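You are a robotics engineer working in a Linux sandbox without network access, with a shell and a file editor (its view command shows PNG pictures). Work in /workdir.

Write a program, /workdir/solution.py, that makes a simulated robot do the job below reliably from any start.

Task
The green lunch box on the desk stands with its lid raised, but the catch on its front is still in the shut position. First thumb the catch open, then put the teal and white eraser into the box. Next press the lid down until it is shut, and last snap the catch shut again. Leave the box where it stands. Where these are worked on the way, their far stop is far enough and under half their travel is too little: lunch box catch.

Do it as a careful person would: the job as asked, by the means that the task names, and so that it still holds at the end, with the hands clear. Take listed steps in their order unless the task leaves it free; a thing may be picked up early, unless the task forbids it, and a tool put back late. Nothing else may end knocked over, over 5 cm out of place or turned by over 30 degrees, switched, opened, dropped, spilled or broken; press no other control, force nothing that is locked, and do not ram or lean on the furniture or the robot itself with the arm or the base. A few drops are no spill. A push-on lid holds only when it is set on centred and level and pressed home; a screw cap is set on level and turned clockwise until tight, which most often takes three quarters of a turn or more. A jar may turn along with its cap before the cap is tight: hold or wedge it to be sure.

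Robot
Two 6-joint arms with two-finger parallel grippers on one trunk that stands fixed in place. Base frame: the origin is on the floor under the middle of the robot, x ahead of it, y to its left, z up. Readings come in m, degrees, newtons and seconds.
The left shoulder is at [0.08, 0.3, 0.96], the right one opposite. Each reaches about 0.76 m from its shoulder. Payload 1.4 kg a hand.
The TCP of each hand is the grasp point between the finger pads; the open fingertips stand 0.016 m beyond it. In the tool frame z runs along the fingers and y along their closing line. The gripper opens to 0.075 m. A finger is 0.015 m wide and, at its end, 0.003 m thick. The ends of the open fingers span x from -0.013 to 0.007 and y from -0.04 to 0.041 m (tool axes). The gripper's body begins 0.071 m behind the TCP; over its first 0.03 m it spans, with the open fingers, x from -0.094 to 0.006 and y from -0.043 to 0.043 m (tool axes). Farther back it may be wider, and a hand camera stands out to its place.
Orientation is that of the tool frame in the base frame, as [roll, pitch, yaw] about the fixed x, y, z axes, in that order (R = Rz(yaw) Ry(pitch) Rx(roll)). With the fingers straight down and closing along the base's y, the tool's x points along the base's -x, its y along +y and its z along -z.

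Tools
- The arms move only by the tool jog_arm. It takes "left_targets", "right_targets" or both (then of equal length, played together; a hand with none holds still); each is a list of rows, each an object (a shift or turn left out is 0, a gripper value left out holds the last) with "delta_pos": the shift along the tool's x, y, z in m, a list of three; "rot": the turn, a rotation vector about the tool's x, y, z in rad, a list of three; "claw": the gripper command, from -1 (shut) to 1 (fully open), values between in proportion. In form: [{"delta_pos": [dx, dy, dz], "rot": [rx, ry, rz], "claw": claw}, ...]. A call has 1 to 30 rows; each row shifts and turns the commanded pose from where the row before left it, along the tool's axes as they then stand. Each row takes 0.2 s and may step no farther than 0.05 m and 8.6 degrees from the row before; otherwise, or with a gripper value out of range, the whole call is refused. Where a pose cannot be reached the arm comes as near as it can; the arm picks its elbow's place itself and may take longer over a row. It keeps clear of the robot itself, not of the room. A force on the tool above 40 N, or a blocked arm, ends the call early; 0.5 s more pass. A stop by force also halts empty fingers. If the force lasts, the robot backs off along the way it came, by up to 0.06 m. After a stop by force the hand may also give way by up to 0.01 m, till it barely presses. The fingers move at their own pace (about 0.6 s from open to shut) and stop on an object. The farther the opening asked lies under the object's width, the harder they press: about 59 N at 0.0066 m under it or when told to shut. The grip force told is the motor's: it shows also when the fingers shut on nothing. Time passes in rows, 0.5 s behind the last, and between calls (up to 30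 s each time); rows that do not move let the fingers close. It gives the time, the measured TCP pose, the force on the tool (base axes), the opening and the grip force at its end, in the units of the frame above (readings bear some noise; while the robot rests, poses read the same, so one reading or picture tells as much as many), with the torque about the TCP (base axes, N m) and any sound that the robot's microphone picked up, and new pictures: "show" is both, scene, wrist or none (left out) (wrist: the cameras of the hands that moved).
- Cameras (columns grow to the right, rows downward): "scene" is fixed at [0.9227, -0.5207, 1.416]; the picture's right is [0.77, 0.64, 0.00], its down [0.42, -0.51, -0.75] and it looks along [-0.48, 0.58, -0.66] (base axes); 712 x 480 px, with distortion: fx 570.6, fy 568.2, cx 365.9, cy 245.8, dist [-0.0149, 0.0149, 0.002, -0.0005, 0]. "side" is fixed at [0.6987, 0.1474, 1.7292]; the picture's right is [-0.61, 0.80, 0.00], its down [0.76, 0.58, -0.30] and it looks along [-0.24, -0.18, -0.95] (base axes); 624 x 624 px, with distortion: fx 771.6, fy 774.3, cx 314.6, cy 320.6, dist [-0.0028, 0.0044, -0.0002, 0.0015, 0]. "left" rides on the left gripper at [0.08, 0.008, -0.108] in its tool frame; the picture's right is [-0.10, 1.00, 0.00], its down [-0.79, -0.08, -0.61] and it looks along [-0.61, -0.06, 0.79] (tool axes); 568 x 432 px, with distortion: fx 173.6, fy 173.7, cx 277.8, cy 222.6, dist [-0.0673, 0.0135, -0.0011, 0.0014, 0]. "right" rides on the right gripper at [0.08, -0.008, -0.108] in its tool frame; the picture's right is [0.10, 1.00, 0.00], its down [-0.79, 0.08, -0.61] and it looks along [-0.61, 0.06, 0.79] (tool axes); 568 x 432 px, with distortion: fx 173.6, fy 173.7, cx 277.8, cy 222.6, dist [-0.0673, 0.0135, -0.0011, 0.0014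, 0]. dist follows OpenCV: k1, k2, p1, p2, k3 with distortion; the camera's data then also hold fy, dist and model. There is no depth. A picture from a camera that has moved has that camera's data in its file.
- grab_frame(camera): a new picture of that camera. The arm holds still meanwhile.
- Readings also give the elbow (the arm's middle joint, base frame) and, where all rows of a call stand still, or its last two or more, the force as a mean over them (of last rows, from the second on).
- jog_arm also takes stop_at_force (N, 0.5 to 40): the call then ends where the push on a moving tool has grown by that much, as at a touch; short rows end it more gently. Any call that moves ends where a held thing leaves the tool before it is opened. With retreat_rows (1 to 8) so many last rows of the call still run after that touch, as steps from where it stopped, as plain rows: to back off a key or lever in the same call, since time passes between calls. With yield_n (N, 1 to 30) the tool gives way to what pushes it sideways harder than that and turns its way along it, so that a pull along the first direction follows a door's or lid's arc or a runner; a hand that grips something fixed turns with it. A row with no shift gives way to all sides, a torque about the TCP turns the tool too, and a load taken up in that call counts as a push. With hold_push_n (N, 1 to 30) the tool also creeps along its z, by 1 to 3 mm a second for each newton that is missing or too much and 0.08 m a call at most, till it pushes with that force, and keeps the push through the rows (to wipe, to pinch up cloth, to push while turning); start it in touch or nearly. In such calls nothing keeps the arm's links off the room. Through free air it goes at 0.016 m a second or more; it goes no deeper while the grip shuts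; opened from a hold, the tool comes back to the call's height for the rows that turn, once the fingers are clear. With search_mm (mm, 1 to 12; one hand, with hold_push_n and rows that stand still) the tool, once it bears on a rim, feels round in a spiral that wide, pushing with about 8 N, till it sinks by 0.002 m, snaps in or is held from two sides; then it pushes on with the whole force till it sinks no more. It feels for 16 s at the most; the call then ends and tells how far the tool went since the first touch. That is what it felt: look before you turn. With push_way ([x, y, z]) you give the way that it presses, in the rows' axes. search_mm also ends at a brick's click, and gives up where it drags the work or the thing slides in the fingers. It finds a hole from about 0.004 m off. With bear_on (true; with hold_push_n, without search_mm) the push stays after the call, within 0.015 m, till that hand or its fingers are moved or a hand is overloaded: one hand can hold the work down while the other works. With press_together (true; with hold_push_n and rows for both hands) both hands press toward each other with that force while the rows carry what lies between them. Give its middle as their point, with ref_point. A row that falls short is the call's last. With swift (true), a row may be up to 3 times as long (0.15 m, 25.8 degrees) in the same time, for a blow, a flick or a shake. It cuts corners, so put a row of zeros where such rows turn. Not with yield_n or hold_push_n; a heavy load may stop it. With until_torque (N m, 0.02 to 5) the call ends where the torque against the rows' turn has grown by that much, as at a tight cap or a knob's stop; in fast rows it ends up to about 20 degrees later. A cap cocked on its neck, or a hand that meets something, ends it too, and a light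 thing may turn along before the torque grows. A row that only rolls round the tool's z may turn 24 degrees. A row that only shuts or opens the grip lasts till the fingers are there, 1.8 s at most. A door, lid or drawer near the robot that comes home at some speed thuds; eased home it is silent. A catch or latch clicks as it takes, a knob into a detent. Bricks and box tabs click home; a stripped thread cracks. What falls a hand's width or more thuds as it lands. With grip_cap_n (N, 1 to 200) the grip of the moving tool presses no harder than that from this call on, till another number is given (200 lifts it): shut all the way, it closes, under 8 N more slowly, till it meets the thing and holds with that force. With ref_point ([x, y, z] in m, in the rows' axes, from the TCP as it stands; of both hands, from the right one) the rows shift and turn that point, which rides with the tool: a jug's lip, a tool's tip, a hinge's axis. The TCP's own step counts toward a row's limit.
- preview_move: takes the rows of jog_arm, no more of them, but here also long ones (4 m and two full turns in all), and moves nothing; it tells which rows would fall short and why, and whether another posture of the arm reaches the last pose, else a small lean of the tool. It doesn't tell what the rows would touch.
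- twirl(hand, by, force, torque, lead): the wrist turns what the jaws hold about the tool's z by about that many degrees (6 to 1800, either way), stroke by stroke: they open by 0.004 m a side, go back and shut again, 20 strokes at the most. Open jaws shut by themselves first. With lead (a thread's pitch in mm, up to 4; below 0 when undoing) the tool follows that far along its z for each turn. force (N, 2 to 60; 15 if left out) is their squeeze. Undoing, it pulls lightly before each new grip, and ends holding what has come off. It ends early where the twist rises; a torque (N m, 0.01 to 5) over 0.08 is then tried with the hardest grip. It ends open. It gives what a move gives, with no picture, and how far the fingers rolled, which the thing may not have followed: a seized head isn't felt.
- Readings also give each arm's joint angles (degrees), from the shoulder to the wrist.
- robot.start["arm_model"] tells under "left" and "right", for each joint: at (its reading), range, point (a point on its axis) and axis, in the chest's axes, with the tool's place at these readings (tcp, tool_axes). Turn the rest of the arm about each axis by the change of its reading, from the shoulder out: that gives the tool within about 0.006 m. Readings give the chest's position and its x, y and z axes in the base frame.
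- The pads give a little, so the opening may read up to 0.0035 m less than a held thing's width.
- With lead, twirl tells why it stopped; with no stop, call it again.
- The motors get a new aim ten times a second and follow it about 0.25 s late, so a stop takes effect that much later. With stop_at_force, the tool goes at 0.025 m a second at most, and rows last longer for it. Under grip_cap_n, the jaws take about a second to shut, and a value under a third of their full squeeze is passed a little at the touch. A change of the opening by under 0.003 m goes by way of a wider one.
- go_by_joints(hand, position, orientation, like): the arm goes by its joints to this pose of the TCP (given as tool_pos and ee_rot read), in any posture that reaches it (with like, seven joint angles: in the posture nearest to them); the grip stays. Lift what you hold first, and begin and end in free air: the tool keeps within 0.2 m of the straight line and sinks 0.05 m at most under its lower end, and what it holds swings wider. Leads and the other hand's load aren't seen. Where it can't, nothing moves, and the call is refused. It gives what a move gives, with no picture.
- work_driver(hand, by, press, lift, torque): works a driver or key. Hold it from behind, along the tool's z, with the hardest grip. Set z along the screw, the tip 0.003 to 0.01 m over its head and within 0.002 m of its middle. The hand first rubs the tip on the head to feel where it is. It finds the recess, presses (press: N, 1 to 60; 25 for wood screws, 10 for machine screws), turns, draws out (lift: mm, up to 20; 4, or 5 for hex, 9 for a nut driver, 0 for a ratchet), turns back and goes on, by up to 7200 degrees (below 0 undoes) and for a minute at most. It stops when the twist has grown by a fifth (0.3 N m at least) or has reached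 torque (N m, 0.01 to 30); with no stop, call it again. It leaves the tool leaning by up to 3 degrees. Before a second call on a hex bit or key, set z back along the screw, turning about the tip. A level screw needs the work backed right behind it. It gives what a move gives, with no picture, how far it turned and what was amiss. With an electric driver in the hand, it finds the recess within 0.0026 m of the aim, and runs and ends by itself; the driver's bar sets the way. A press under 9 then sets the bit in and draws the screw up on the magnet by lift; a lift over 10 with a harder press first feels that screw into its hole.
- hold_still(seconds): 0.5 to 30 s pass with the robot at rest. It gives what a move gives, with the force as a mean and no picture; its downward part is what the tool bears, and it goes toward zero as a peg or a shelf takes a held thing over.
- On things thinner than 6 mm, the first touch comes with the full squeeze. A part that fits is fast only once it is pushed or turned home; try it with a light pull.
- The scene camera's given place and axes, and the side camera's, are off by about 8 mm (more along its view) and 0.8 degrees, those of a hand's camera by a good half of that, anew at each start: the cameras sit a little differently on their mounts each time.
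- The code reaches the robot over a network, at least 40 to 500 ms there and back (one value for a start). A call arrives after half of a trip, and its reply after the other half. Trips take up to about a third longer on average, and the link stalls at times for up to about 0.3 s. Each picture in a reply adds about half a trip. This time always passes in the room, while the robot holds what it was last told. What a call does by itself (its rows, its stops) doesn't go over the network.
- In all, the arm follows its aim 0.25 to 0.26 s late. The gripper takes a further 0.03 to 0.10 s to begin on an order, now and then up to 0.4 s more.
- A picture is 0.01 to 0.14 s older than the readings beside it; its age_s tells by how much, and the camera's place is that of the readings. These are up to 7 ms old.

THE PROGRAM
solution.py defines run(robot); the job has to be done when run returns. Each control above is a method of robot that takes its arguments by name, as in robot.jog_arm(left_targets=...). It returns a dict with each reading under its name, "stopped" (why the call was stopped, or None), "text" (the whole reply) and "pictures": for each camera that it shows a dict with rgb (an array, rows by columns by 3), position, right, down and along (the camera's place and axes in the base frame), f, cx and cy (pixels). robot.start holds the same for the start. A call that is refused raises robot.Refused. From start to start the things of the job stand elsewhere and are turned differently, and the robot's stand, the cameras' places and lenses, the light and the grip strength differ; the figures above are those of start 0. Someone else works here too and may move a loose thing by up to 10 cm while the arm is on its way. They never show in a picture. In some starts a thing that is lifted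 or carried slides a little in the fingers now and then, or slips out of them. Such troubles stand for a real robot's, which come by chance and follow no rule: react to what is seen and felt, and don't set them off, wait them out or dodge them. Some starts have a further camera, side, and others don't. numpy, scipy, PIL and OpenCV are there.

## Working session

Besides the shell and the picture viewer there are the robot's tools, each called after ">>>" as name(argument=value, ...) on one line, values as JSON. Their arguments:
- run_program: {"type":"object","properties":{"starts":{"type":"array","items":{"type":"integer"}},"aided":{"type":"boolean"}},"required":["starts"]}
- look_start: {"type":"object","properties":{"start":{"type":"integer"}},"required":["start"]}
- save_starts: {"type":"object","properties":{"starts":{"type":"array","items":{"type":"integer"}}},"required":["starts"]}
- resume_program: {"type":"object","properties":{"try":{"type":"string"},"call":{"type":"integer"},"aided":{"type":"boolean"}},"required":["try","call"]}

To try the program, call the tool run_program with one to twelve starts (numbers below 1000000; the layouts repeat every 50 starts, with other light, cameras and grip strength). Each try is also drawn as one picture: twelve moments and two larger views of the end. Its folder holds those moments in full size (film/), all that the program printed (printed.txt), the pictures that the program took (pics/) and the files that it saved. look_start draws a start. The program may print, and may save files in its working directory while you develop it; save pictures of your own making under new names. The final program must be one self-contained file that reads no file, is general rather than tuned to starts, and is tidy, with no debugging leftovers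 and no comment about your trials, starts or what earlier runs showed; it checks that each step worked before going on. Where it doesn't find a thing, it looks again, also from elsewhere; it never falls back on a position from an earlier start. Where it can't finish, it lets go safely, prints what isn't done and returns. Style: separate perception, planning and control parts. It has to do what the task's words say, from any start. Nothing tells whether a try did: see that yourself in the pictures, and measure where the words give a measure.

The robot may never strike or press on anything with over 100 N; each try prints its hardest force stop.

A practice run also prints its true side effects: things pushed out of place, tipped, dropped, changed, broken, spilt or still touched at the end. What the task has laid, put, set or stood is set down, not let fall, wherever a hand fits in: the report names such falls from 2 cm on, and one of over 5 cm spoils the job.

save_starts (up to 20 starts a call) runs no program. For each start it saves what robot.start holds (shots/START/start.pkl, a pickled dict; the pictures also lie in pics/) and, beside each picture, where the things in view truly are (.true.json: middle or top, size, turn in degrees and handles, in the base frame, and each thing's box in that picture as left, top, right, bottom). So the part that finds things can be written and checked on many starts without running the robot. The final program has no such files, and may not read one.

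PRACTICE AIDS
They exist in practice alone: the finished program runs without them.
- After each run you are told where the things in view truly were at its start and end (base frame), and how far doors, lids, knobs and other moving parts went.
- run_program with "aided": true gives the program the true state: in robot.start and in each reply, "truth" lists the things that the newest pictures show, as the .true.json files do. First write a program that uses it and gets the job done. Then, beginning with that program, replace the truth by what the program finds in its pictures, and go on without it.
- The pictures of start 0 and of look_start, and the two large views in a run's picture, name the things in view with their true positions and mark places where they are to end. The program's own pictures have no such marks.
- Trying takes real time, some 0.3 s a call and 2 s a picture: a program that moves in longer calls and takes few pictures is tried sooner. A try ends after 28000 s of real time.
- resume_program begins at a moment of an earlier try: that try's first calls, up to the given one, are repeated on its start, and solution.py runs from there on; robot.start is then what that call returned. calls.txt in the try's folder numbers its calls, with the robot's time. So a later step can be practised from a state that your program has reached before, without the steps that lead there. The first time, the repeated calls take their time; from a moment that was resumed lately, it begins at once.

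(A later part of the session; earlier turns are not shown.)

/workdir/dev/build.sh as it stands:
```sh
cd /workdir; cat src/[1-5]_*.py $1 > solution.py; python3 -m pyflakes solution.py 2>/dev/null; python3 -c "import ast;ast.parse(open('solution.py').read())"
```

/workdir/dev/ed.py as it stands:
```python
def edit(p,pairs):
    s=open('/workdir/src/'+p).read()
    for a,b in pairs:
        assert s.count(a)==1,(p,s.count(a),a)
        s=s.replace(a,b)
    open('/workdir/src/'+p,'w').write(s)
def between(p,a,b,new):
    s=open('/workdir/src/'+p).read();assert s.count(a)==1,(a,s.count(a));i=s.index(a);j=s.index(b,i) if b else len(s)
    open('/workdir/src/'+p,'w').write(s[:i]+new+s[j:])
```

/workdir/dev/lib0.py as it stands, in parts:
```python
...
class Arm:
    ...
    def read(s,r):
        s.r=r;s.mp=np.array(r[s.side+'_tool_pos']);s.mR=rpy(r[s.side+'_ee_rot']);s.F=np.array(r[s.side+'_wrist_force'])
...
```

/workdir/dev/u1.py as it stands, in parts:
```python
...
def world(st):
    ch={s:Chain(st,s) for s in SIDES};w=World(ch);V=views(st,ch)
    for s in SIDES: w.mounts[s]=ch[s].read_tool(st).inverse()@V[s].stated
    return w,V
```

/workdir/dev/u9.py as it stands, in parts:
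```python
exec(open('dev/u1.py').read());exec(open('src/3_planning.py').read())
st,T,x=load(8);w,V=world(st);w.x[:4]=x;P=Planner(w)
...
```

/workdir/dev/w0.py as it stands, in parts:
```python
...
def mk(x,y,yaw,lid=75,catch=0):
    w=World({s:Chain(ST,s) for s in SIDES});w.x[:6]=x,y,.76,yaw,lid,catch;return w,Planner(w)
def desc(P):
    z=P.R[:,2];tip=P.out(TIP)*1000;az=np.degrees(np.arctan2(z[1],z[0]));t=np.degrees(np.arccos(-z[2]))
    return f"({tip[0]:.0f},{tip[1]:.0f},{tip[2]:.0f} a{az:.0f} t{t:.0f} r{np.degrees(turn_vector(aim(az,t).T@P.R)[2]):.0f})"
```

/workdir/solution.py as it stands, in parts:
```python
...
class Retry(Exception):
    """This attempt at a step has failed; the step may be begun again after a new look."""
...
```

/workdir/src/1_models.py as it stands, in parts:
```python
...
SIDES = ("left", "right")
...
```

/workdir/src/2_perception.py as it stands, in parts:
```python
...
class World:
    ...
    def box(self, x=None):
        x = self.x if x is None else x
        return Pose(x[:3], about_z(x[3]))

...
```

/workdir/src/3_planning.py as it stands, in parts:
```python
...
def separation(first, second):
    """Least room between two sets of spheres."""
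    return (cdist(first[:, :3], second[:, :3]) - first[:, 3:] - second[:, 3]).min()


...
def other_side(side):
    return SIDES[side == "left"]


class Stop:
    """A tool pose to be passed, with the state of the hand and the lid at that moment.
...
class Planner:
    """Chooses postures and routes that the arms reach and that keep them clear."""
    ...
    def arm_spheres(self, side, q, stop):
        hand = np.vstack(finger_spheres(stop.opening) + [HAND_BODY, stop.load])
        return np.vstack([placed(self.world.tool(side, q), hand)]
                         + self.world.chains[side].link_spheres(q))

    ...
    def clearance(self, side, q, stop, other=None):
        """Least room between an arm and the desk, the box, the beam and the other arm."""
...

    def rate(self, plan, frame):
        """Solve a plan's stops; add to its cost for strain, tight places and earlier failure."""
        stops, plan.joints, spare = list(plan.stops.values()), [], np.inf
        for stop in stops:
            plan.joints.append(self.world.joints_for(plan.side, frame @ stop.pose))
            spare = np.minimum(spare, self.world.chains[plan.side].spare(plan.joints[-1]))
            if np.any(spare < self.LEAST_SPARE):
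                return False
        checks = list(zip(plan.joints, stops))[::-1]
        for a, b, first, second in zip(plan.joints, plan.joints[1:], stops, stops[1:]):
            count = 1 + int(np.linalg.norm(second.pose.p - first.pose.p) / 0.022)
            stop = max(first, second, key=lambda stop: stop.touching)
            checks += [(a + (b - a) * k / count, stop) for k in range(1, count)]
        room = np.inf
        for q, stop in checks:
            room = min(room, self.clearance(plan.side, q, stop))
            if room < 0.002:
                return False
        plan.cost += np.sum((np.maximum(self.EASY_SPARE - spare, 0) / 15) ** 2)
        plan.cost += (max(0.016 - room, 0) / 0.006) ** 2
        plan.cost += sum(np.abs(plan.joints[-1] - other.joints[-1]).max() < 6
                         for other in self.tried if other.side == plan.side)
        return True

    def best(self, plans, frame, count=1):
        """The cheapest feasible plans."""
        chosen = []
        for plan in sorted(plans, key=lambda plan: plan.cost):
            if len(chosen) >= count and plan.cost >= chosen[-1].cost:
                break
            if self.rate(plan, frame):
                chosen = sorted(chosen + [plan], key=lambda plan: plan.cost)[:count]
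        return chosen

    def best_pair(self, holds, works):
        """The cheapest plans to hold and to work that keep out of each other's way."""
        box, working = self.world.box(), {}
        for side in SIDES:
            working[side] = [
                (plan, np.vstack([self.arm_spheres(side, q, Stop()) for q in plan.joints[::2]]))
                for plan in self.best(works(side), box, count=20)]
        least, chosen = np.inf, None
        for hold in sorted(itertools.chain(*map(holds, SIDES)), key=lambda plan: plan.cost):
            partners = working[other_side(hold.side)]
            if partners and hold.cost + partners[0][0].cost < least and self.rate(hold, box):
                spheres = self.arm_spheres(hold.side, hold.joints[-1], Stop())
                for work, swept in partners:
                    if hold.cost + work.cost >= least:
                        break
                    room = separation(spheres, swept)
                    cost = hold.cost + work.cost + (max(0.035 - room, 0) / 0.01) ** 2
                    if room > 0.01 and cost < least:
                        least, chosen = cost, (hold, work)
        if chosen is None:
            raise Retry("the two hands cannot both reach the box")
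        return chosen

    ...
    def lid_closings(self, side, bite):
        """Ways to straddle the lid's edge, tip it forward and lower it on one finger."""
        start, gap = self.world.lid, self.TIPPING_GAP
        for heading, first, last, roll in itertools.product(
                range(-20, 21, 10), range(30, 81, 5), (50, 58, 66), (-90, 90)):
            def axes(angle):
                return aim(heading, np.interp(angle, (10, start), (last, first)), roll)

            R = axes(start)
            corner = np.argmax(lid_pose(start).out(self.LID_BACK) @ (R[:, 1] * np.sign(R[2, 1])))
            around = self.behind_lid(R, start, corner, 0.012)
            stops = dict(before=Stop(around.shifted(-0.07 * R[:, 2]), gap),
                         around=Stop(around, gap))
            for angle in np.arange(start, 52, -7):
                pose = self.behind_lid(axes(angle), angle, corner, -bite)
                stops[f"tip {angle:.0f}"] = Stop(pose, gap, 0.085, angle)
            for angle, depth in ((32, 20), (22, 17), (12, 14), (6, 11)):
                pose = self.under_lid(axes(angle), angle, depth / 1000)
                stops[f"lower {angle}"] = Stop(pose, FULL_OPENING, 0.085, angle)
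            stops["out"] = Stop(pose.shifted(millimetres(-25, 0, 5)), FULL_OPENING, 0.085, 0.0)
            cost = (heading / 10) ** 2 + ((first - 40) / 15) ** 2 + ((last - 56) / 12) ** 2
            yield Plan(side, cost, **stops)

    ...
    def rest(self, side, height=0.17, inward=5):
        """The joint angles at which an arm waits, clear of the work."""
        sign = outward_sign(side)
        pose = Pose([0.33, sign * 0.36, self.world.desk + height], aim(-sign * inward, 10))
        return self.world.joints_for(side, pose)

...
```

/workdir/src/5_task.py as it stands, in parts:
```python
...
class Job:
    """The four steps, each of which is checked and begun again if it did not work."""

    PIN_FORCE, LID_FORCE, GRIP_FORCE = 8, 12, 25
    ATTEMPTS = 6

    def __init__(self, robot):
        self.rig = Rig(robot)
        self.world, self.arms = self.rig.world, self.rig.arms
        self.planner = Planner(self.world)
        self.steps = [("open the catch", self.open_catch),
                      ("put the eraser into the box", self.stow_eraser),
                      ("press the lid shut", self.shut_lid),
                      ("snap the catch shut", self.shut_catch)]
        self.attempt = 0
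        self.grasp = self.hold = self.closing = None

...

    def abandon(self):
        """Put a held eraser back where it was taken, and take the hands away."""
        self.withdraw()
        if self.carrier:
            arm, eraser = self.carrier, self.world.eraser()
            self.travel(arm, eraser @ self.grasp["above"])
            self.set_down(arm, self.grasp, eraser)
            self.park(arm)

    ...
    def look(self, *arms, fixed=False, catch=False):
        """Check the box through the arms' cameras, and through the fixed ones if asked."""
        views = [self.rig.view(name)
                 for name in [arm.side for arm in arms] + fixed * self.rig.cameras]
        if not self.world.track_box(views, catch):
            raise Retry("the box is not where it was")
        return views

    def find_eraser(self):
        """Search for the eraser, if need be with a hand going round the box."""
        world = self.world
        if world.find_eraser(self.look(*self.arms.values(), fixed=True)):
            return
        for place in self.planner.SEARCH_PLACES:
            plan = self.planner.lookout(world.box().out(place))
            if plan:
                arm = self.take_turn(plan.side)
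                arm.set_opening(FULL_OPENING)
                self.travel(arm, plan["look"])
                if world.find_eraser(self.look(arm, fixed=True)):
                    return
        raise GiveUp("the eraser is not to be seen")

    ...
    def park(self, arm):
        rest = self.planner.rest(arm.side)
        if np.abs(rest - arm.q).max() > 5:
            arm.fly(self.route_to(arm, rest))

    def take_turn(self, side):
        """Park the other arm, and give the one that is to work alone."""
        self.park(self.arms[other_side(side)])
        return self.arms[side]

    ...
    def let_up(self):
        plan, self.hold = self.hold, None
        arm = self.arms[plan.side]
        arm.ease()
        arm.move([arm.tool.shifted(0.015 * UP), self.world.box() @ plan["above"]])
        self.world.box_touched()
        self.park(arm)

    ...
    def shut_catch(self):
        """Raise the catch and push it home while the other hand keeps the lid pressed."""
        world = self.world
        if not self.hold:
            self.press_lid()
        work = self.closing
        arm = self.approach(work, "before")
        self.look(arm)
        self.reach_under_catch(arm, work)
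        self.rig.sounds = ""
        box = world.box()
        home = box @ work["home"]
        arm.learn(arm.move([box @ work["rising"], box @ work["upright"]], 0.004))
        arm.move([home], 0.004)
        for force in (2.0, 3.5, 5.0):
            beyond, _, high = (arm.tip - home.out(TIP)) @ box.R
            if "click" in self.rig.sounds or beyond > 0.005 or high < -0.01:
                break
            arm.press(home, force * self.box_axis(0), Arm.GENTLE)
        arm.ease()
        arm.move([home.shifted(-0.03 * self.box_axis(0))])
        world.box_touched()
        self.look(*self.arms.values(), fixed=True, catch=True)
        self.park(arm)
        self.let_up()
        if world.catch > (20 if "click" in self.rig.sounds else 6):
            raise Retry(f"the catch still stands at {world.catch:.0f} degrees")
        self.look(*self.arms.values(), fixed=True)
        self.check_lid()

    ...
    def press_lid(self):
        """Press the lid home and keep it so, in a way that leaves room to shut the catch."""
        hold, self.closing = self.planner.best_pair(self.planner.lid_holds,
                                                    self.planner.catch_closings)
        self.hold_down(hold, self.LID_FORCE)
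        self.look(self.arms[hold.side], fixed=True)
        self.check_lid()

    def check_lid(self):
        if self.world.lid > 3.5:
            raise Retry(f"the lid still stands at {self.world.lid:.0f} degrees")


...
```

```bash
cd /workdir; python3 - <<'E'
exec(open('dev/ed.py').read())
edit('5_task.py',[
('''    PIN_FORCE, LID_FORCE, GRIP_FORCE = 8, 12, 25
''','''    PIN_FORCE, LID_FORCE, GRIP_FORCE = 8, 12, 25
    SHUT_LID, SHUT_CATCH = 3.5, 6.0
'''),
('''        world = self.world
        if not self.hold:
            self.press_lid()
''','''        world = self.world
        if not self.hold:
            if world.lid < self.SHUT_LID and world.catch < self.SHUT_CATCH:
                return
            self.press_lid()
'''),
('''(20 if "click" in self.rig.sounds else 6):''','''(20 if "click" in self.rig.sounds else self.SHUT_CATCH):'''),
('''        if self.world.lid > 3.5:''','''        if self.world.lid > self.SHUT_LID:'''),
])
E
sh dev/build.sh; awk 'length>100' solution.py; grep -n -i -E 'trial|start [0-9]|earlier run|debug|TODO|#' solution.py | grep -v -- '-----' | head -20; python3 - <<'E'
import ast,re,collections
s=open('/workdir/solution.py').read();t=ast.parse(s)
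names=set()
for n in ast.walk(t):
    if isinstance(n,(ast.FunctionDef,ast.ClassDef)): names.add(n.name)
    elif isinstance(n,ast.Name) and isinstance(n.ctx,ast.Store): names.add(n.id)
    elif isinstance(n,ast.Attribute) and isinstance(n.ctx,ast.Store): names.add(n.attr)
    elif isinstance(n,ast.arg): names.add(n.arg)
    elif isinstance(n,ast.alias): names.add(n.asname or n.name)
print([n for n in names if len(re.findall(r'\b'+re.escape(n)+r'\b',s))<2])
for f in ast.walk(t):
    if isinstance(f,ast.FunctionDef):
        st={n.id for n in ast.walk(f) if isinstance(n,ast.Name) and isinstance(n.ctx,ast.Store)}|{a.arg for a in f.args.args}
        ld={n.id for n in ast.walk(f) if isinstance(n,ast.Name) and isinstance(n.ctx,ast.Load)}
        if st-ld-{'_','self'}: print(f.name,st-ld)
E
sed -n '/def shut_catch/,/def stow_eraser/p' solution.py
```

```text
30:# Geometry
123:# Models of the things and of the robot
277:# Perception
840:# Planning
1288:# Control
1472:# The job
1521:    # Looking
1565:    # Getting about
1656:    # The catch
1739:    # The eraser
1820:    # The lid
['__matmul__', '__getitem__']
    def shut_catch(self):
        """Raise the catch and push it home while the other hand keeps the lid pressed."""
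        world = self.world
        if not self.hold:
            if world.lid < self.SHUT_LID and world.catch < self.SHUT_CATCH:
                return
            self.press_lid()
        work = self.closing
        arm = self.approach(work, "before")
        self.look(arm)
        self.reach_under_catch(arm, work)
        self.rig.sounds = ""
        box = world.box()
        home = box @ work["home"]
        arm.learn(arm.move([box @ work["rising"], box @ work["upright"]], 0.004))
        arm.move([home], 0.004)
        for force in (2.0, 3.5, 5.0):
            beyond, _, high = (arm.tip - home.out(TIP)) @ box.R
            if "click" in self.rig.sounds or beyond > 0.005 or high < -0.01:
                break
            arm.press(home, force * self.box_axis(0), Arm.GENTLE)
        arm.ease()
        arm.move([home.shifted(-0.03 * self.box_axis(0))])
        world.box_touched()
        self.look(*self.arms.values(), fixed=True, catch=True)
        self.park(arm)
        self.let_up()
        if world.catch > (20 if "click" in self.rig.sounds else self.SHUT_CATCH):
            raise Retry(f"the catch still stands at {world.catch:.0f} degrees")
        self.look(*self.arms.values(), fixed=True)
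        self.check_lid()

    # The eraser

    def stow_eraser(self):
```

```bash
cd /workdir; python3 - <<'E'
exec(open('dev/ed.py').read())
edit('5_task.py',[
('''    SHUT_LID, SHUT_CATCH = 3.5, 6.0
''',''),
('''            if world.lid < self.SHUT_LID and world.catch < self.SHUT_CATCH:
                return
''',''),
('''        self.look(*self.arms.values(), fixed=True, catch=True)
        self.park(arm)
        self.let_up()
        if world.catch > (20 if "click" in self.rig.sounds else self.SHUT_CATCH):
            raise Retry(f"the catch still stands at {world.catch:.0f} degrees")
        self.look(*self.arms.values(), fixed=True)
        self.check_lid()
''','''        self.look(*self.arms.values(), fixed=True, catch=True)
        if world.catch > (20 if "click" in self.rig.sounds else 6):
            raise Retry(f"the catch still stands at {world.catch:.0f} degrees")
'''),
('''self.SHUT_LID:''','''3.5:'''),
('''                      ("snap the catch shut", self.shut_catch)]''','''                      ("snap the catch shut", self.shut_catch),
                      ("leave the shut box", self.finish)]'''),
('''    """The four steps, each''','''    """The steps of the job, each'''),
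('''    def abandon(self):''','''    def finish(self):
        """Take the hands away, and see that the box stays shut."""
        if self.hold:
            self.take_turn(self.hold.side)
            self.let_up()
        self.look(*self.arms.values(), fixed=True)
        self.check_lid()

    def abandon(self):'''),
])
E
sh dev/build.sh; awk 'length>100' solution.py; sed -n '/^class Job/,/# Looking/p' solution.py
(OMP_NUM_THREADS=1 python3 dev/mock.py 'range(2000,2012)' 0.03 > dev/mk0.txt 2>&1 &); OMP_NUM_THREADS=1 NEAR=1 timeout 560 python3 dev/mock.py 'range(2100,2106)' 0.03 > dev/mk1.txt 2>&1; cat dev/mk0.txt dev/mk1.txt | cut -c1-330
```

```text
class Job:
    """The steps of the job, each of which is checked and begun again if it did not work."""

    PIN_FORCE, LID_FORCE, GRIP_FORCE = 8, 12, 25
    ATTEMPTS = 6

    def __init__(self, robot):
        self.rig = Rig(robot)
        self.world, self.arms = self.rig.world, self.rig.arms
        self.planner = Planner(self.world)
        self.steps = [("open the catch", self.open_catch),
                      ("put the eraser into the box", self.stow_eraser),
                      ("press the lid shut", self.shut_lid),
                      ("snap the catch shut", self.shut_catch),
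                      ("leave the shut box", self.finish)]
        self.attempt = 0
        self.grasp = self.hold = self.closing = None

    def do(self):
        self.rig.calibrate()
        self.find_box()
        while self.steps:
            name, step = self.steps[0]
            for self.attempt in range(self.ATTEMPTS):
                try:
                    if self.attempt:
                        self.withdraw()
                        self.find_box()
                    step()
                    break
                except Retry as trouble:
                    print(f"Could not yet {name}: {trouble}.")
            else:
                raise GiveUp("every attempt failed")
            self.steps.pop(0)
            self.planner.tried.clear()

    def finish(self):
        """Take the hands away, and see that the box stays shut."""
        if self.hold:
            self.take_turn(self.hold.side)
            self.let_up()
        self.look(*self.arms.values(), fixed=True)
        self.check_lid()

    def abandon(self):
        """Put a held eraser back where it was taken, and take the hands away."""
        self.withdraw()
        if self.carrier:
            arm, eraser = self.carrier, self.world.eraser()
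            self.travel(arm, eraser @ self.grasp["above"])
            self.set_down(arm, self.grasp, eraser)
            self.park(arm)

    # Looking
2000 b0.556,-0.114,-14 e0.542,0.180,97 ok arm22  box17  x50  rt45a10 R:stow_e.lower R:stow_e.pick slip[-82. 280.] put:l40 lt50a0 R:shut_l.hold_down lt55a0 57s
2001 b0.519,-0.225,-1 e0.669,0.005,121 ok arm19  box12  x44  rt35a0 R:open_c.open_catch rt40a0 R:open_c.approach rt40a-10 put:r50L lt50a-20 74s
2002 b0.633,-0.040,5 e0.442,0.268,55 ok arm25  box22  x88  rt45a0 R:stow_e.approach slip[-18.  68.] lt55a0 R:shut_c.approach rt55a10 48s
2003 b0.487,-0.059,5 e0.680,0.336,51 ok arm31  box12  x29  rt45a0 R:stow_e.pick slip[226. 379.] R:stow_e.approach slip[207. 291.] R:stow_e.lower slip[  0. -20.] lt50a0 66s
2004 b0.572,-0.204,12 e0.586,0.061,19 ok arm37  box23  x95  rt40a0 R:open_c.approach rt45a0 put:r45 rt40a10 39s
2100 b0.441,-0.043,-7 e0.525,0.210,72 ok arm19  box16  x10  lt40a-10 R:stow_e.approach slip[ 53. 217.] put:l15 rt45a0 R:shut_c.reach_under_catch lt45a10 R:finish.park 59s
2101 b0.417,-0.163,14 e0.537,0.037,16 ok arm-21 shut_lid.lower_lid box10  x15  rt35a30 put:r35 rt25a-10 55s
2102 b0.418,-0.268,10 e0.599,-0.065,142 FAIL press the lid shut: every attempt failed arm47  box-11 open_catch.approach x40  rt35a40 R:stow_e.approach slip[-10.  20.]  press the lid shut: the lid is out of reach.  press the lid shut: the lid is out of reach.  press the lid shut: the lid is out of reach.  press the lid shut: the 
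2103 b0.423,-0.119,-15 e0.550,0.085,58 ok arm22  box15  x12  rt35a-20 R:open_c.open_catch rt45a-20 R:stow_e.close_in R:stow_e.approach slip[-8. 20.] rt35a0 64s
2104 b0.424,-0.247,14 e0.675,-0.053,107 FAIL press the lid shut: every attempt failed arm89  box-7 open_catch.approach x35  rt35a30 R:open_c.park R:stow_e.approach slip[ 9. -1.]  press the lid shut: the lid is out of reach.  press the lid shut: the lid is out of reach.  press the lid shut: the lid is out of reach.  press the lid
2105 b0.421,-0.241,-10 e0.608,-0.010,129 ok arm17  box-10 open_catch.approach x9  rt35a-20 put:l40 rt35a-10 34s
```

```bash
cd /workdir; cat dev/mk0.txt | tail -n 7 | cut -c1-250; cat dev/w0.py; cat > dev/y4.py <<'E'
exec(open('/workdir/dev/w0.py').read())
import time
for (x,y,yaw) in [(.417,-.163,14),(.418,-.268,10),(.424,-.247,14),(.43,-.2,12),(.44,-.2,14),(.416,-.088,7),(.42,-.05,-12),(.45,-.25,14)]:
  for lid in (105,75):
    w,p=mk(x,y,yaw,lid,80);t=time.time()
    b=p.best(itertools.chain(*(p.lid_closings(s,.004) for s in SIDES)),w.box(),count=3);o=[]
    for pl in b:
        oth=p.arm_spheres(other_side(pl.side),p.rest(other_side(pl.side)),Stop(opening=.075))
        o.append(f"{pl.side[0]} {pl.cost:.1f} {desc(pl['around'])} sep{min(separation(p.arm_spheres(pl.side,q,Stop()),oth) for q in pl.joints)*1000:.0f}")
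    print(x,y,yaw,lid,*o,f'{time.time()-t:.0f}s',sep=' | ',flush=True)
E
OMP_NUM_THREADS=1 python3 dev/y4.py
```

```text
2000 b0.556,-0.114,-14 e0.542,0.180,97 ok arm22  box17  x50  rt45a10 R:stow_e.lower R:stow_e.pick slip[-82. 280.] put:l40 lt50a0 R:shut_l.hold_down lt55a0 57s
2001 b0.519,-0.225,-1 e0.669,0.005,121 ok arm19  box12  x44  rt35a0 R:open_c.open_catch rt40a0 R:open_c.approach rt40a-10 put:r50L lt50a-20 74s
2002 b0.633,-0.040,5 e0.442,0.268,55 ok arm25  box22  x88  rt45a0 R:stow_e.approach slip[-18.  68.] lt55a0 R:shut_c.approach rt55a10 48s
2003 b0.487,-0.059,5 e0.680,0.336,51 ok arm31  box12  x29  rt45a0 R:stow_e.pick slip[226. 379.] R:stow_e.approach slip[207. 291.] R:stow_e.lower slip[  0. -20.] lt50a0 66s
2004 b0.572,-0.204,12 e0.586,0.061,19 ok arm37  box23  x95  rt40a0 R:open_c.approach rt45a0 put:r45 rt40a10 39s
import sys,glob,pickle,time,json
exec(''.join(open(f).read() for f in sorted(glob.glob('/workdir/src/[1-5]_*.py'))))
np.set_printoptions(precision=3,suppress=True,linewidth=200)
ST=pickle.load(open('/workdir/shots/0/start.pkl','rb'))
def mk(x,y,yaw,lid=75,catch=0):
    w=World({s:Chain(ST,s) for s in SIDES});w.x[:6]=x,y,.76,yaw,lid,catch;return w,Planner(w)
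def desc(P):
    z=P.R[:,2];tip=P.out(TIP)*1000;az=np.degrees(np.arctan2(z[1],z[0]));t=np.degrees(np.arccos(-z[2]))
    return f"({tip[0]:.0f},{tip[1]:.0f},{tip[2]:.0f} a{az:.0f} t{t:.0f} r{np.degrees(turn_vector(aim(az,t).T@P.R)[2]):.0f})"
0.417 | -0.163 | 14 | 105 | l 7.5 (125,-3,163 a-20 t60 r90) sep-16 | l 8.0 (125,-3,163 a-20 t60 r90) sep3 | l 8.4 (125,-3,163 a-20 t60 r90) sep-26 | 4s
0.417 | -0.163 | 14 | 75 | l 8.2 (65,-2,163 a-20 t55 r90) sep-16 | l 8.4 (66,-3,164 a-20 t60 r90) sep-16 | l 8.8 (65,-2,163 a-20 t55 r90) sep3 | 4s
0.418 | -0.268 | 10 | 105 | 4s
0.418 | -0.268 | 10 | 75 | 4s
0.424 | -0.247 | 14 | 105 | 5s
0.424 | -0.247 | 14 | 75 | 2s
0.43 | -0.2 | 12 | 105 | l 14.6 (128,-4,165 a-20 t70 r90) sep-28 | l 15.3 (128,-4,165 a-20 t70 r90) sep-42 | 8s
0.43 | -0.2 | 12 | 75 | l 10.8 (70,-4,165 a-20 t70 r90) sep-42 | l 11.0 (68,-3,164 a-20 t65 r90) sep-42 | l 11.6 (70,-4,165 a-20 t70 r90) sep-28 | 3s
0.44 | -0.2 | 14 | 105 | 4s
0.44 | -0.2 | 14 | 75 | l 11.9 (70,-4,165 a-20 t70 r90) sep-41 | l 13.9 (71,-4,166 a-20 t75 r90) sep-41 | l 14.0 (55,-5,172 a-20 t80 r90) sep-41 | 3s
0.416 | -0.088 | 7 | 105 | l 2.3 (123,-0,163 a0 t55 r90) sep27 | l 2.4 (125,-0,163 a0 t60 r90) sep27 | l 2.4 (123,-0,163 a0 t55 r90) sep46 | 6s
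0.416 | -0.088 | 7 | 75 | l 2.5 (71,-0,156 a0 t50 r90) sep27 | l 2.7 (71,-0,156 a0 t50 r90) sep46 | l 2.8 (65,-0,163 a0 t55 r90) sep27 | 5s
0.42 | -0.05 | -12 | 105 | l 1.0 (121,-0,162 a0 t50 r90) sep132 | r 1.0 (121,0,162 a0 t50 r-90) sep137 | l 1.2 (121,-0,162 a0 t50 r90) sep138 | 5s
0.42 | -0.05 | -12 | 75 | l 1.3 (65,-0,156 a0 t35 r90) sep132 | r 1.3 (65,0,156 a0 t35 r-90) sep137 | l 1.4 (67,-0,156 a0 t40 r90) sep132 | 5s
0.45 | -0.25 | 14 | 105 | r 8.2 (121,2,162 a20 t50 r90) sep446 | r 8.7 (123,2,163 a20 t55 r90) sep446 | r 8.9 (131,0,149 a20 t40 r90) sep445 | 5s
0.45 | -0.25 | 14 | 75 | r 9.9 (63,2,162 a20 t50 r90) sep447 | r 10.2 (65,2,163 a20 t55 r90) sep447 | r 10.7 (66,3,164 a20 t60 r90) sep447 | 4s
```

```bash
cd /workdir; python3 - <<'E'
exec(open('dev/ed.py').read())
edit('3_planning.py',[
('''    def rate(self, plan, frame):
        """Solve a plan's stops; add to its cost for strain, tight places and earlier failure."""
''','''    def rate(self, plan, frame, alone=True):
        """Solve a plan's stops; add to its cost for strain, tight places and earlier failure.

        An arm that works alone has the other, which waits at its rest, to keep clear of.
        """
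'''),
('''        room = np.inf
        for q, stop in checks:
            room = min(room, self.clearance(plan.side, q, stop))
''','''        room, idle = np.inf, other_side(plan.side)
        waiting = self.arm_spheres(idle, self.rest(idle), Stop()) if alone else None
        for q, stop in checks:
            room = min(room, self.clearance(plan.side, q, stop, waiting))
'''),
('''    def best(self, plans, frame, count=1):''','''    def best(self, plans, frame, count=1, alone=True):'''),
('''            if self.rate(plan, frame):
                chosen''','''            if self.rate(plan, frame, alone):
                chosen'''),
('''box, count=20)]
        least''','''box, count=20, alone=False)]
        least'''),
('''                range(-20, 21, 10), range(30, 81, 5), (50, 58, 66), (-90, 90)):''','''                range(-40, 41, 10), range(30, 81, 5), (50, 58, 66), (-90, 90)):'''),
])
E
OMP_NUM_THREADS=1 python3 dev/y4.py; cat dev/mk0.txt | tail -n +6 | cut -c1-250; pgrep -f mock.py
```

```text
0.417 | -0.163 | 14 | 105 | r 8.6 (121,-2,162 a-20 t50 r-90) sep309 | r 9.1 (123,-2,163 a-20 t55 r-90) sep305 | r 9.3 (131,-0,149 a-20 t40 r-90) sep311 | 6s
0.417 | -0.163 | 14 | 75 | r 10.3 (63,-2,162 a-20 t50 r-90) sep310 | r 10.6 (65,-2,163 a-20 t55 r-90) sep304 | r 11.1 (66,-3,164 a-20 t60 r-90) sep292 | 6s
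0.418 | -0.268 | 10 | 105 | r 14.5 (121,2,162 a30 t50 r90) sep447 | r 14.6 (119,1,162 a30 t45 r90) sep447 | r 15.6 (122,3,163 a30 t55 r90) sep448 | 7s
0.418 | -0.268 | 10 | 75 | r 21.2 (54,7,172 a30 t80 r90) sep450 | 6s
0.424 | -0.247 | 14 | 105 | r 14.0 (121,2,162 a30 t50 r90) sep446 | r 14.1 (119,1,162 a30 t45 r90) sep446 | r 15.1 (122,3,163 a30 t55 r90) sep446 | 7s
0.424 | -0.247 | 14 | 75 | r 20.6 (54,7,172 a30 t80 r90) sep449 | 6s
0.43 | -0.2 | 12 | 105 | r 13.9 (121,-2,162 a-30 t50 r-90) sep319 | r 14.0 (119,-1,162 a-30 t45 r-90) sep323 | r 15.0 (122,-3,163 a-30 t55 r-90) sep312 | 7s
0.43 | -0.2 | 12 | 75 | r 20.0 (54,-7,172 a-30 t80 r-90) sep253 | l 21.5 (65,-5,164 a-40 t60 r90) sep10 | l 21.6 (64,-4,163 a-40 t55 r90) sep9 | 9s
0.44 | -0.2 | 14 | 105 | r 14.0 (121,-2,162 a-30 t50 r-90) sep323 | r 14.0 (119,-1,162 a-30 t45 r-90) sep329 | r 14.3 (121,2,162 a30 t50 r90) sep438 | 8s
0.44 | -0.2 | 14 | 75 | r 19.7 (54,-7,172 a-30 t80 r-90) sep262 | r 20.0 (54,7,172 a30 t80 r90) sep438 | l 21.5 (65,-5,164 a-40 t60 r90) sep10 | 9s
0.416 | -0.088 | 7 | 105 | l 2.3 (123,-0,163 a0 t55 r90) sep27 | l 2.4 (125,-0,163 a0 t60 r90) sep27 | l 2.4 (123,-0,163 a0 t55 r90) sep46 | 9s
0.416 | -0.088 | 7 | 75 | l 2.5 (71,-0,156 a0 t50 r90) sep27 | l 2.7 (71,-0,156 a0 t50 r90) sep46 | l 2.8 (65,-0,163 a0 t55 r90) sep27 | 8s
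0.42 | -0.05 | -12 | 105 | l 1.0 (121,-0,162 a0 t50 r90) sep132 | r 1.0 (121,0,162 a0 t50 r-90) sep137 | l 1.2 (121,-0,162 a0 t50 r90) sep138 | 7s
0.42 | -0.05 | -12 | 75 | l 1.3 (65,-0,156 a0 t35 r90) sep132 | r 1.3 (65,0,156 a0 t35 r-90) sep137 | l 1.4 (67,-0,156 a0 t40 r90) sep132 | 8s
0.45 | -0.25 | 14 | 105 | r 8.2 (121,2,162 a20 t50 r90) sep446 | r 8.7 (123,2,163 a20 t55 r90) sep446 | r 8.9 (131,0,149 a20 t40 r90) sep445 | 6s
0.45 | -0.25 | 14 | 75 | r 9.9 (63,2,162 a20 t50 r90) sep447 | r 10.2 (65,2,163 a20 t55 r90) sep447 | r 10.7 (66,3,164 a20 t60 r90) sep447 | 5s
2005 b0.591,-0.156,9 e0.542,0.148,1 ok arm36  box20  x75  rt45a0 R:stow_e.close_in R:stow_e.pick slip[  2. 308.] R:stow_e.lower slip[-1. 18.] lt55a-20 39s
2006 b0.629,-0.138,-6 e0.500,0.051,166 ok arm21  box18  x99  rt45a0 R:stow_e.lower put:r30 lt55a0 40s
2007 b0.601,-0.157,-8 e0.585,0.031,39 ok arm33  box20  x82  rt45a0 R:stow_e.pick slip[-41. 186.] put:r40 lt55a0 R:shut_c.shut_catch lt50a-10 31s
2008 b0.634,-0.107,10 e0.404,0.069,97 ok arm33  box21  x109  rt45a0 R:open_c.open_catch rt40a0 R:open_c.hold_down rt40a0 R:open_c.approach rt40a0 put:r35 rt50a0 59s
11274
```

```bash
cd /workdir; pkill -f mock.py; sed -i 's/range(-40, 41, 10), range(30, 81, 5)/range(-30, 31, 10), range(30, 81, 5)/' src/3_planning.py; cat > /tmp/force.py <<'E'

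_lc=Planner.lid_closings
def _lc2(self,side,bite):
    for p in _lc(self,side,bite):
        z=p['around'].R[:,2]
        if abs(np.degrees(np.arctan2(z[1],z[0])))<25: p.cost+=40
        yield p
Planner.lid_closings=_lc2
E
cat dev/dbg.py /tmp/force.py > /tmp/tail.py; sh dev/build.sh /tmp/tail.py
```

```text
(no output)
```

>>> run_program(starts=[228,220,225,243], aided=true)

```text
start 228: the program ran to its end; ended at 327 s after 150 calls; force stops 0; side effects: none; picture: runs/040_start228/film.png
truly, at the start (base frame, m): lunch box catch middle [0.373, -0.147, 0.807], turned to 0.0 degrees (shut 0.0, open 80.0); eraser middle [0.508, 0.116, 0.766], turned 86.0 degrees; lunch box middle [0.45, -0.133, 0.781], turned -80.0 degrees; lunch box lid middle [0.523, -0.12, 0.881], turned to 75.0 degrees (shut 0.0, open 105.0); toy car middle [0.604, 0.39, 0.773], turned -70.0 degrees; front wheel middle [0.611, 0.37, 0.766], turned to 0.0 degrees (shut 0.0, open 360.0); rear wheel middle [0.597, 0.41, 0.766], turned to 0.0 degrees (shut 0.0, open 360.0); coin middle [0.65, 0.25, 0.761], turned -90.0 degrees; tumbler middle [0.68, -0.27, 0.806], turned -90.0 degrees; letter block middle [0.714, 0.35, 0.777], turned -102.0 degrees; sponge middle [0.67, -0.51, 0.778]; pencil middle [0.664, 0.09, 0.764], turned -8.0 degrees; coin middle [0.73, 0.25, 0.761], turned -90.0 degrees; coin middle [0.74, 0.195, 0.761], turned -90.0 degrees; water bottle middle [0.78, -0.37, 0.866], turned -90.0 degrees; notebook middle [0.679, -0.05, 0.766], turned -86.0 degrees
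truly, at the end (base frame, m): lunch box catch middle [0.376, -0.149, 0.807], turned to 0.0 degrees (shut 0.0, open 80.0); lunch box middle [0.453, -0.136, 0.781], turned -80.0 degrees; lunch box lid middle [0.45, -0.136, 0.827], turned to -0.0 degrees (shut 0.0, open 105.0); toy car middle [0.604, 0.39, 0.773], turned -70.0 degrees; coin middle [0.65, 0.25, 0.761], turned -90.0 degrees; tumbler middle [0.68, -0.27, 0.806], turned -90.0 degrees; sponge middle [0.67, -0.51, 0.778]; letter block middle [0.714, 0.35, 0.777], turned -102.0 degrees; baseball cap middle [0.695, 0.537, 0.811], turned -65.0 degrees
truly, parts that move: lunch box catch turns from 0 (shut) to 80 (open) degrees: 0 at the start, 0 to 80 on the way, 0 at the end; lunch box lid turns from 0 (shut) to 105 (open) degrees: 75 at the start, -0 to 105 on the way, -0 at the end; front wheel turns from 0 (shut) to 360 (open) degrees: 0 at the start, 0 to 0 on the way, 0 at the end; rear wheel turns from 0 (shut) to 360 (open) degrees: 0 at the start, 0 to 0 on the way, 0 at the end
Done: the eraser is in the lunch box, and lid and catch are shut.
sounds ['99click', '134click'] calls 150 real 586

start 220: the program ran to its end; ended at 378 s after 155 calls; force stops 0; side effects: none; picture: runs/040_start220/film.png
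truly, at the start (base frame, m): lunch box catch middle [0.425, -0.179, 0.807], turned to 0.0 degrees (shut 0.0, open 80.0); eraser middle [0.485, 0.205, 0.766], turned 157.0 degrees; lunch box middle [0.502, -0.166, 0.781], turned -80.0 degrees; lunch box lid middle [0.575, -0.154, 0.881], turned to 75.0 degrees (shut 0.0, open 105.0); tumbler middle [0.68, -0.32, 0.806], turned -90.0 degrees; coin middle [0.65, 0.2, 0.761], turned -90.0 degrees; rear wheel middle [0.676, 0.36, 0.766], turned to 0.0 degrees (shut 0.0, open 360.0); toy car middle [0.683, 0.34, 0.773], turned -70.0 degrees; front wheel middle [0.69, 0.32, 0.766], turned to 0.0 degrees (shut 0.0, open 360.0); coin middle [0.73, 0.2, 0.761], turned -90.0 degrees; sponge middle [0.67, -0.56, 0.778]; coin middle [0.74, 0.145, 0.761], turned -90.0 degrees; water bottle middle [0.78, -0.42, 0.866], turned -90.0 degrees; lid middle [0.78, -0.42, 0.97], turned -90.0 degrees; letter block middle [0.793, 0.3, 0.777], turned -102.0 degrees; notebook middle [0.758, -0.1, 0.766], turned -86.0 degrees
truly, at the end (base frame, m): lunch box catch middle [0.43, -0.181, 0.807], turned to 0.0 degrees (shut 0.0, open 80.0); lunch box middle [0.507, -0.168, 0.781], turned -81.0 degrees; lunch box lid middle [0.504, -0.169, 0.827], turned to -0.0 degrees (shut 0.0, open 105.0); tumbler middle [0.68, -0.32, 0.806], turned -90.0 degrees; rear wheel middle [0.676, 0.36, 0.766], turned to 0.0 degrees (shut 0.0, open 360.0); toy car middle [0.683, 0.34, 0.773], turned -70.0 degrees; coin middle [0.65, 0.2, 0.761], turned -90.0 degrees; front wheel middle [0.69, 0.32, 0.766], turned to 0.0 degrees (shut 0.0, open 360.0); sponge middle [0.67, -0.56, 0.778]
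truly, parts that move: lunch box catch turns from 0 (shut) to 80 (open) degrees: 0 at the start, 0 to 80 on the way, 0 at the end; lunch box lid turns from 0 (shut) to 105 (open) degrees: 75 at the start, -0 to 105 on the way, -0 at the end; rear wheel turns from 0 (shut) to 360 (open) degrees: 0 at the start, 0 to 0 on the way, 0 at the end; front wheel turns from 0 (shut) to 360 (open) degrees: 0 at the start, 0 to 0 on the way, 0 at the end
Done: the eraser is in the lunch box, and lid and catch are shut.
sounds ['105click', '139click'] calls 155 real 638

start 225: the program ran to its end; ended at 292 s after 149 calls; force stops 0; side effects: none; picture: runs/040_start225/film.png
truly, at the start (base frame, m): lunch box catch middle [0.44, -0.215, 0.807], turned to 0.0 degrees (shut 0.0, open 80.0); eraser middle [0.598, 0.049, 0.766], turned 152.0 degrees; lunch box middle [0.518, -0.205, 0.781], turned -83.0 degrees; lunch box lid middle [0.591, -0.196, 0.881], turned to 75.0 degrees (shut 0.0, open 105.0); rear wheel middle [0.693, 0.331, 0.766], turned to 0.0 degrees (shut 0.0, open 360.0); toy car middle [0.7, 0.311, 0.773], turned -70.0 degrees; front wheel middle [0.707, 0.291, 0.766], turned to 0.0 degrees (shut 0.0, open 360.0); tumbler middle [0.73, -0.32, 0.806], turned -90.0 degrees; coin middle [0.7, 0.2, 0.761], turned -90.0 degrees; coin middle [0.78, 0.2, 0.761], turned -90.0 degrees; sponge middle [0.72, -0.56, 0.778]; letter block middle [0.81, 0.271, 0.777], turned -102.0 degrees; notebook middle [0.775, -0.129, 0.766], turned -86.0 degrees; coin middle [0.79, 0.145, 0.761], turned -90.0 degrees; baseball cap middle [0.791, 0.458, 0.811], turned -65.0 degrees; water bottle middle [0.83, -0.42, 0.866], turned -90.0 degrees
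truly, at the end (base frame, m): lunch box catch middle [0.442, -0.215, 0.807], turned to 0.0 degrees (shut 0.0, open 80.0); lunch box middle [0.52, -0.206, 0.781], turned -83.0 degrees; lunch box lid middle [0.518, -0.207, 0.827], turned to -0.0 degrees (shut 0.0, open 105.0); rear wheel middle [0.693, 0.331, 0.766], turned to 0.0 degrees (shut 0.0, open 360.0); toy car middle [0.7, 0.311, 0.773], turned -70.0 degrees; front wheel middle [0.707, 0.291, 0.766], turned to 0.0 degrees (shut 0.0, open 360.0); tumbler middle [0.73, -0.32, 0.806], turned -90.0 degrees; coin middle [0.7, 0.2, 0.761], turned -90.0 degrees
truly, parts that move: lunch box catch turns from 0 (shut) to 80 (open) degrees: 0 at the start, 0 to 80 on the way, 0 at the end; lunch box lid turns from 0 (shut) to 105 (open) degrees: 75 at the start, -0 to 105 on the way, -0 at the end; rear wheel turns from 0 (shut) to 360 (open) degrees: 0 at the start, 0 to 0 on the way, 0 at the end; front wheel turns from 0 (shut) to 360 (open) degrees: 0 at the start, 0 to 0 on the way, 0 at the end
Done: the eraser is in the lunch box, and lid and catch are shut.
sounds ['98click', '133click'] calls 149 real 505

start 243: the program ran to its end; ended at 344 s after 145 calls; force stops 0; side effects: none; picture: runs/040_start243/film.png
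truly, at the start (base frame, m): lunch box catch middle [0.338, -0.098, 0.807], turned to 0.0 degrees (shut 0.0, open 80.0); eraser middle [0.531, 0.085, 0.766], turned 175.0 degrees; lunch box middle [0.416, -0.088, 0.781], turned -83.0 degrees; lunch box lid middle [0.489, -0.079, 0.881], turned to 75.0 degrees (shut 0.0, open 105.0); toy car middle [0.604, 0.39, 0.773], turned -70.0 degrees; front wheel middle [0.611, 0.37, 0.766], turned to 0.0 degrees (shut 0.0, open 360.0); rear wheel middle [0.597, 0.41, 0.766], turned to 0.0 degrees (shut 0.0, open 360.0); coin middle [0.65, 0.25, 0.761], turned -90.0 degrees; tumbler middle [0.68, -0.27, 0.806], turned -90.0 degrees; letter block middle [0.714, 0.35, 0.777], turned -102.0 degrees; pencil middle [0.664, 0.09, 0.764], turned -8.0 degrees; coin middle [0.73, 0.25, 0.761], turned -90.0 degrees; sponge middle [0.67, -0.51, 0.778]; coin middle [0.74, 0.195, 0.761], turned -90.0 degrees; water bottle middle [0.78, -0.37, 0.866], turned -90.0 degrees; notebook middle [0.679, -0.05, 0.766], turned -86.0 degrees
truly, at the end (base frame, m): lunch box catch middle [0.339, -0.099, 0.807], turned to 0.0 degrees (shut 0.0, open 80.0); lunch box middle [0.417, -0.089, 0.781], turned -83.0 degrees; lunch box lid middle [0.414, -0.09, 0.827], turned to -0.0 degrees (shut 0.0, open 105.0); rear wheel middle [0.597, 0.41, 0.766], turned to 0.0 degrees (shut 0.0, open 360.0); toy car middle [0.604, 0.39, 0.773], turned -70.0 degrees; front wheel middle [0.611, 0.37, 0.766], turned to 0.0 degrees (shut 0.0, open 360.0); coin middle [0.65, 0.25, 0.761], turned -90.0 degrees; tumbler middle [0.68, -0.27, 0.806], turned -90.0 degrees; sponge middle [0.67, -0.51, 0.778]; letter block middle [0.714, 0.35, 0.777], turned -102.0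 degrees; baseball cap middle [0.695, 0.537, 0.811], turned -65.0 degrees
truly, parts that move: lunch box catch turns from 0 (shut) to 80 (open) degrees: 0 at the start, 0 to 80 on the way, 0 at the end; lunch box lid turns from 0 (shut) to 105 (open) degrees: 75 at the start, -0 to 105 on the way, -0 at the end; front wheel turns from 0 (shut) to 360 (open) degrees: 0 at the start, 0 to 0 on the way, 0 at the end; rear wheel turns from 0 (shut) to 360 (open) degrees: 0 at the start, 0 to 0 on the way, 0 at the end
Done: the eraser is in the lunch box, and lid and catch are shut.
sounds ['96click', '129click'] calls 145 real 605
```

```bash
cd /workdir; python3 dev/scan.py $(ls runs | grep ^040) | sed 's/ [0-9]* si[56];//g;s/ [0-9]* BOXFAIL ..0\/0 \[0;//g'; for r in 228 220 225 243; do echo $r; grep -A1 -E 'lower_lid \(' runs/040_start$r/trace.txt | grep -E 'lower_lid \(|BOX' | sed 's/  */ /g' | cut -c1-120 | tail -n 6; done; sh dev/build.sh; cp solution.py dev/solution_v4.py; awk 'length>100' solution.py; wc solution.py; tail -n 14 solution.py
```

```text
040_start220 36r oc(-90,0,34) F[2, 0, -5]; 41 catch76/80; 55l close_in(45,370,35) F[3, -2, -5]; 56 ERASER[11] False le8 at; 63l lower(103,318,3) F[3, -2, -6]; 103 moved(4, -2, -1)
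040_start225 14 jump11; 40 catch77/80; 50 ri6; 57l lower(113,243,4) F[3, -2, -5]; 143r let_up(-25,-32,128) F[-2, 0, 5]
040_start228 14 jump23; 39 catch76/80
040_start243 34r oc(-90,2,34) F[2, 2, -6]; 39 catch74/80; 58l pick(135,160,57) F[-1, 1, 5]; 67l lower(0,-1,12) F[1, -2, -6]
228
94 222s r sl.lower_lid (-37,-18,92 a-30 t49 r-90) F [-1 1 2] op 75
 97 BOX[19] True ri9 sc10 si10 [-2 1 0] 450,-136,10 L16.4 C76 | 452,-135,10 tilt 0 L15.7 C80.0
98 226s r sl.lower_lid (-42,-17,80 a-31 t49 r-91) F [0 1 2] op 75
99 229s r sl.lower_lid (-64,-16,87 a-30 t50 r-90) F [-2 1 2] op 75
100 231s r sl.lower_lid (-94,-15,127 a-30 t50 r-90) F [-1 0 1] op 75
 103 BOX[20] True ri10 sc9 si7 [ 0 0 -2] 450,-137,10 L0.2 C76 | 453,-135,10 tilt 0 L-0.0 C80.0
220
100 268s r sl.lower_lid (-38,-18,91 a-31 t50 r-91) F [0 0 1] op 74
 103 BOX[24] True ri9 sc9 si9/56 [-3 2 0] 504,-165,9 L15.1 C76 | 507,-168,9 tilt 0 L14.1 C80.0
104 273s r sl.lower_lid (-43,-17,78 a-30 t49 r-91) F [0 0 0] op 74
105 276s r sl.lower_lid (-67,-18,84 a-30 t50 r-91) F [-3 1 2] op 74
106 278s r sl.lower_lid (-96,-17,124 a-30 t50 r-90) F [-2 1 1] op 74
 109 BOX[25] True ri10 sc9 si10/34 [0 2 0] 504,-166,9 L0.0 C76 | 507,-168,9 tilt 0 L-0.0 C80.0
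225
93 205s r sl.lower_lid (-38,-18,92 a-30 t49 r-91) F [0 1 2] op 75
 96 BOX[19] True ri9 sc9 si10 [-2 1 1] 524,-209,6 L16.9 C77 | 520,-206,7 tilt 0 L15.2 C80.0
97 208s r sl.lower_lid (-43,-18,80 a-31 t49 r-91) F [-1 1 2] op 75
98 211s r sl.lower_lid (-65,-15,87 a-30 t50 r-90) F [0 1 1] op 75
99 213s r sl.lower_lid (-96,-15,128 a-30 t50 r-90) F [-1 1 2] op 75
 102 BOX[20] True ri10 sc10 si9 [ 0 1 -1] 524,-210,6 L0.5 C77 | 520,-206,7 tilt 0 L-0.0 C80.0
243
91 228s r sl.lower_lid (-40,-15,97 a-30 t57 r-90) F [0 0 1] op 74
 94 BOX[19] True ri10 sc10 si9/56 [-1 0 0] 421,-90,7 L15.1 C74 | 417,-89,7 tilt 0 L14.4 C80.0
95 232s r sl.lower_lid (-44,-14,83 a-30 t57 r-90) F [0 0 1] op 74
96 235s r sl.lower_lid (-70,-14,89 a-30 t57 r-90) F [0 0 1] op 74
97 237s r sl.lower_lid (-100,-14,128 a-30 t57 r-90) F [-1 0 2] op 74
 100 BOX[20] True ri10 sc9 si8 [0 1 0] 422,-91,7 L0.6 C74 | 417,-89,7 tilt 0 L-0.0 C80.0
 1890  9485 86687 solution.py


def run(robot):
    job = Job(robot)
    try:
        job.do()
    except (Retry, GiveUp, robot.Refused) as reason:
        print(f"Not done: {', '.join(name for name, _ in job.steps)} ({reason}).")
        for _ in range(3):
            with contextlib.suppress(Retry, GiveUp, robot.Refused):
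                job.abandon()
                break
    else:
        print("Done: the eraser is in the lunch box, and lid and catch are shut.")
```

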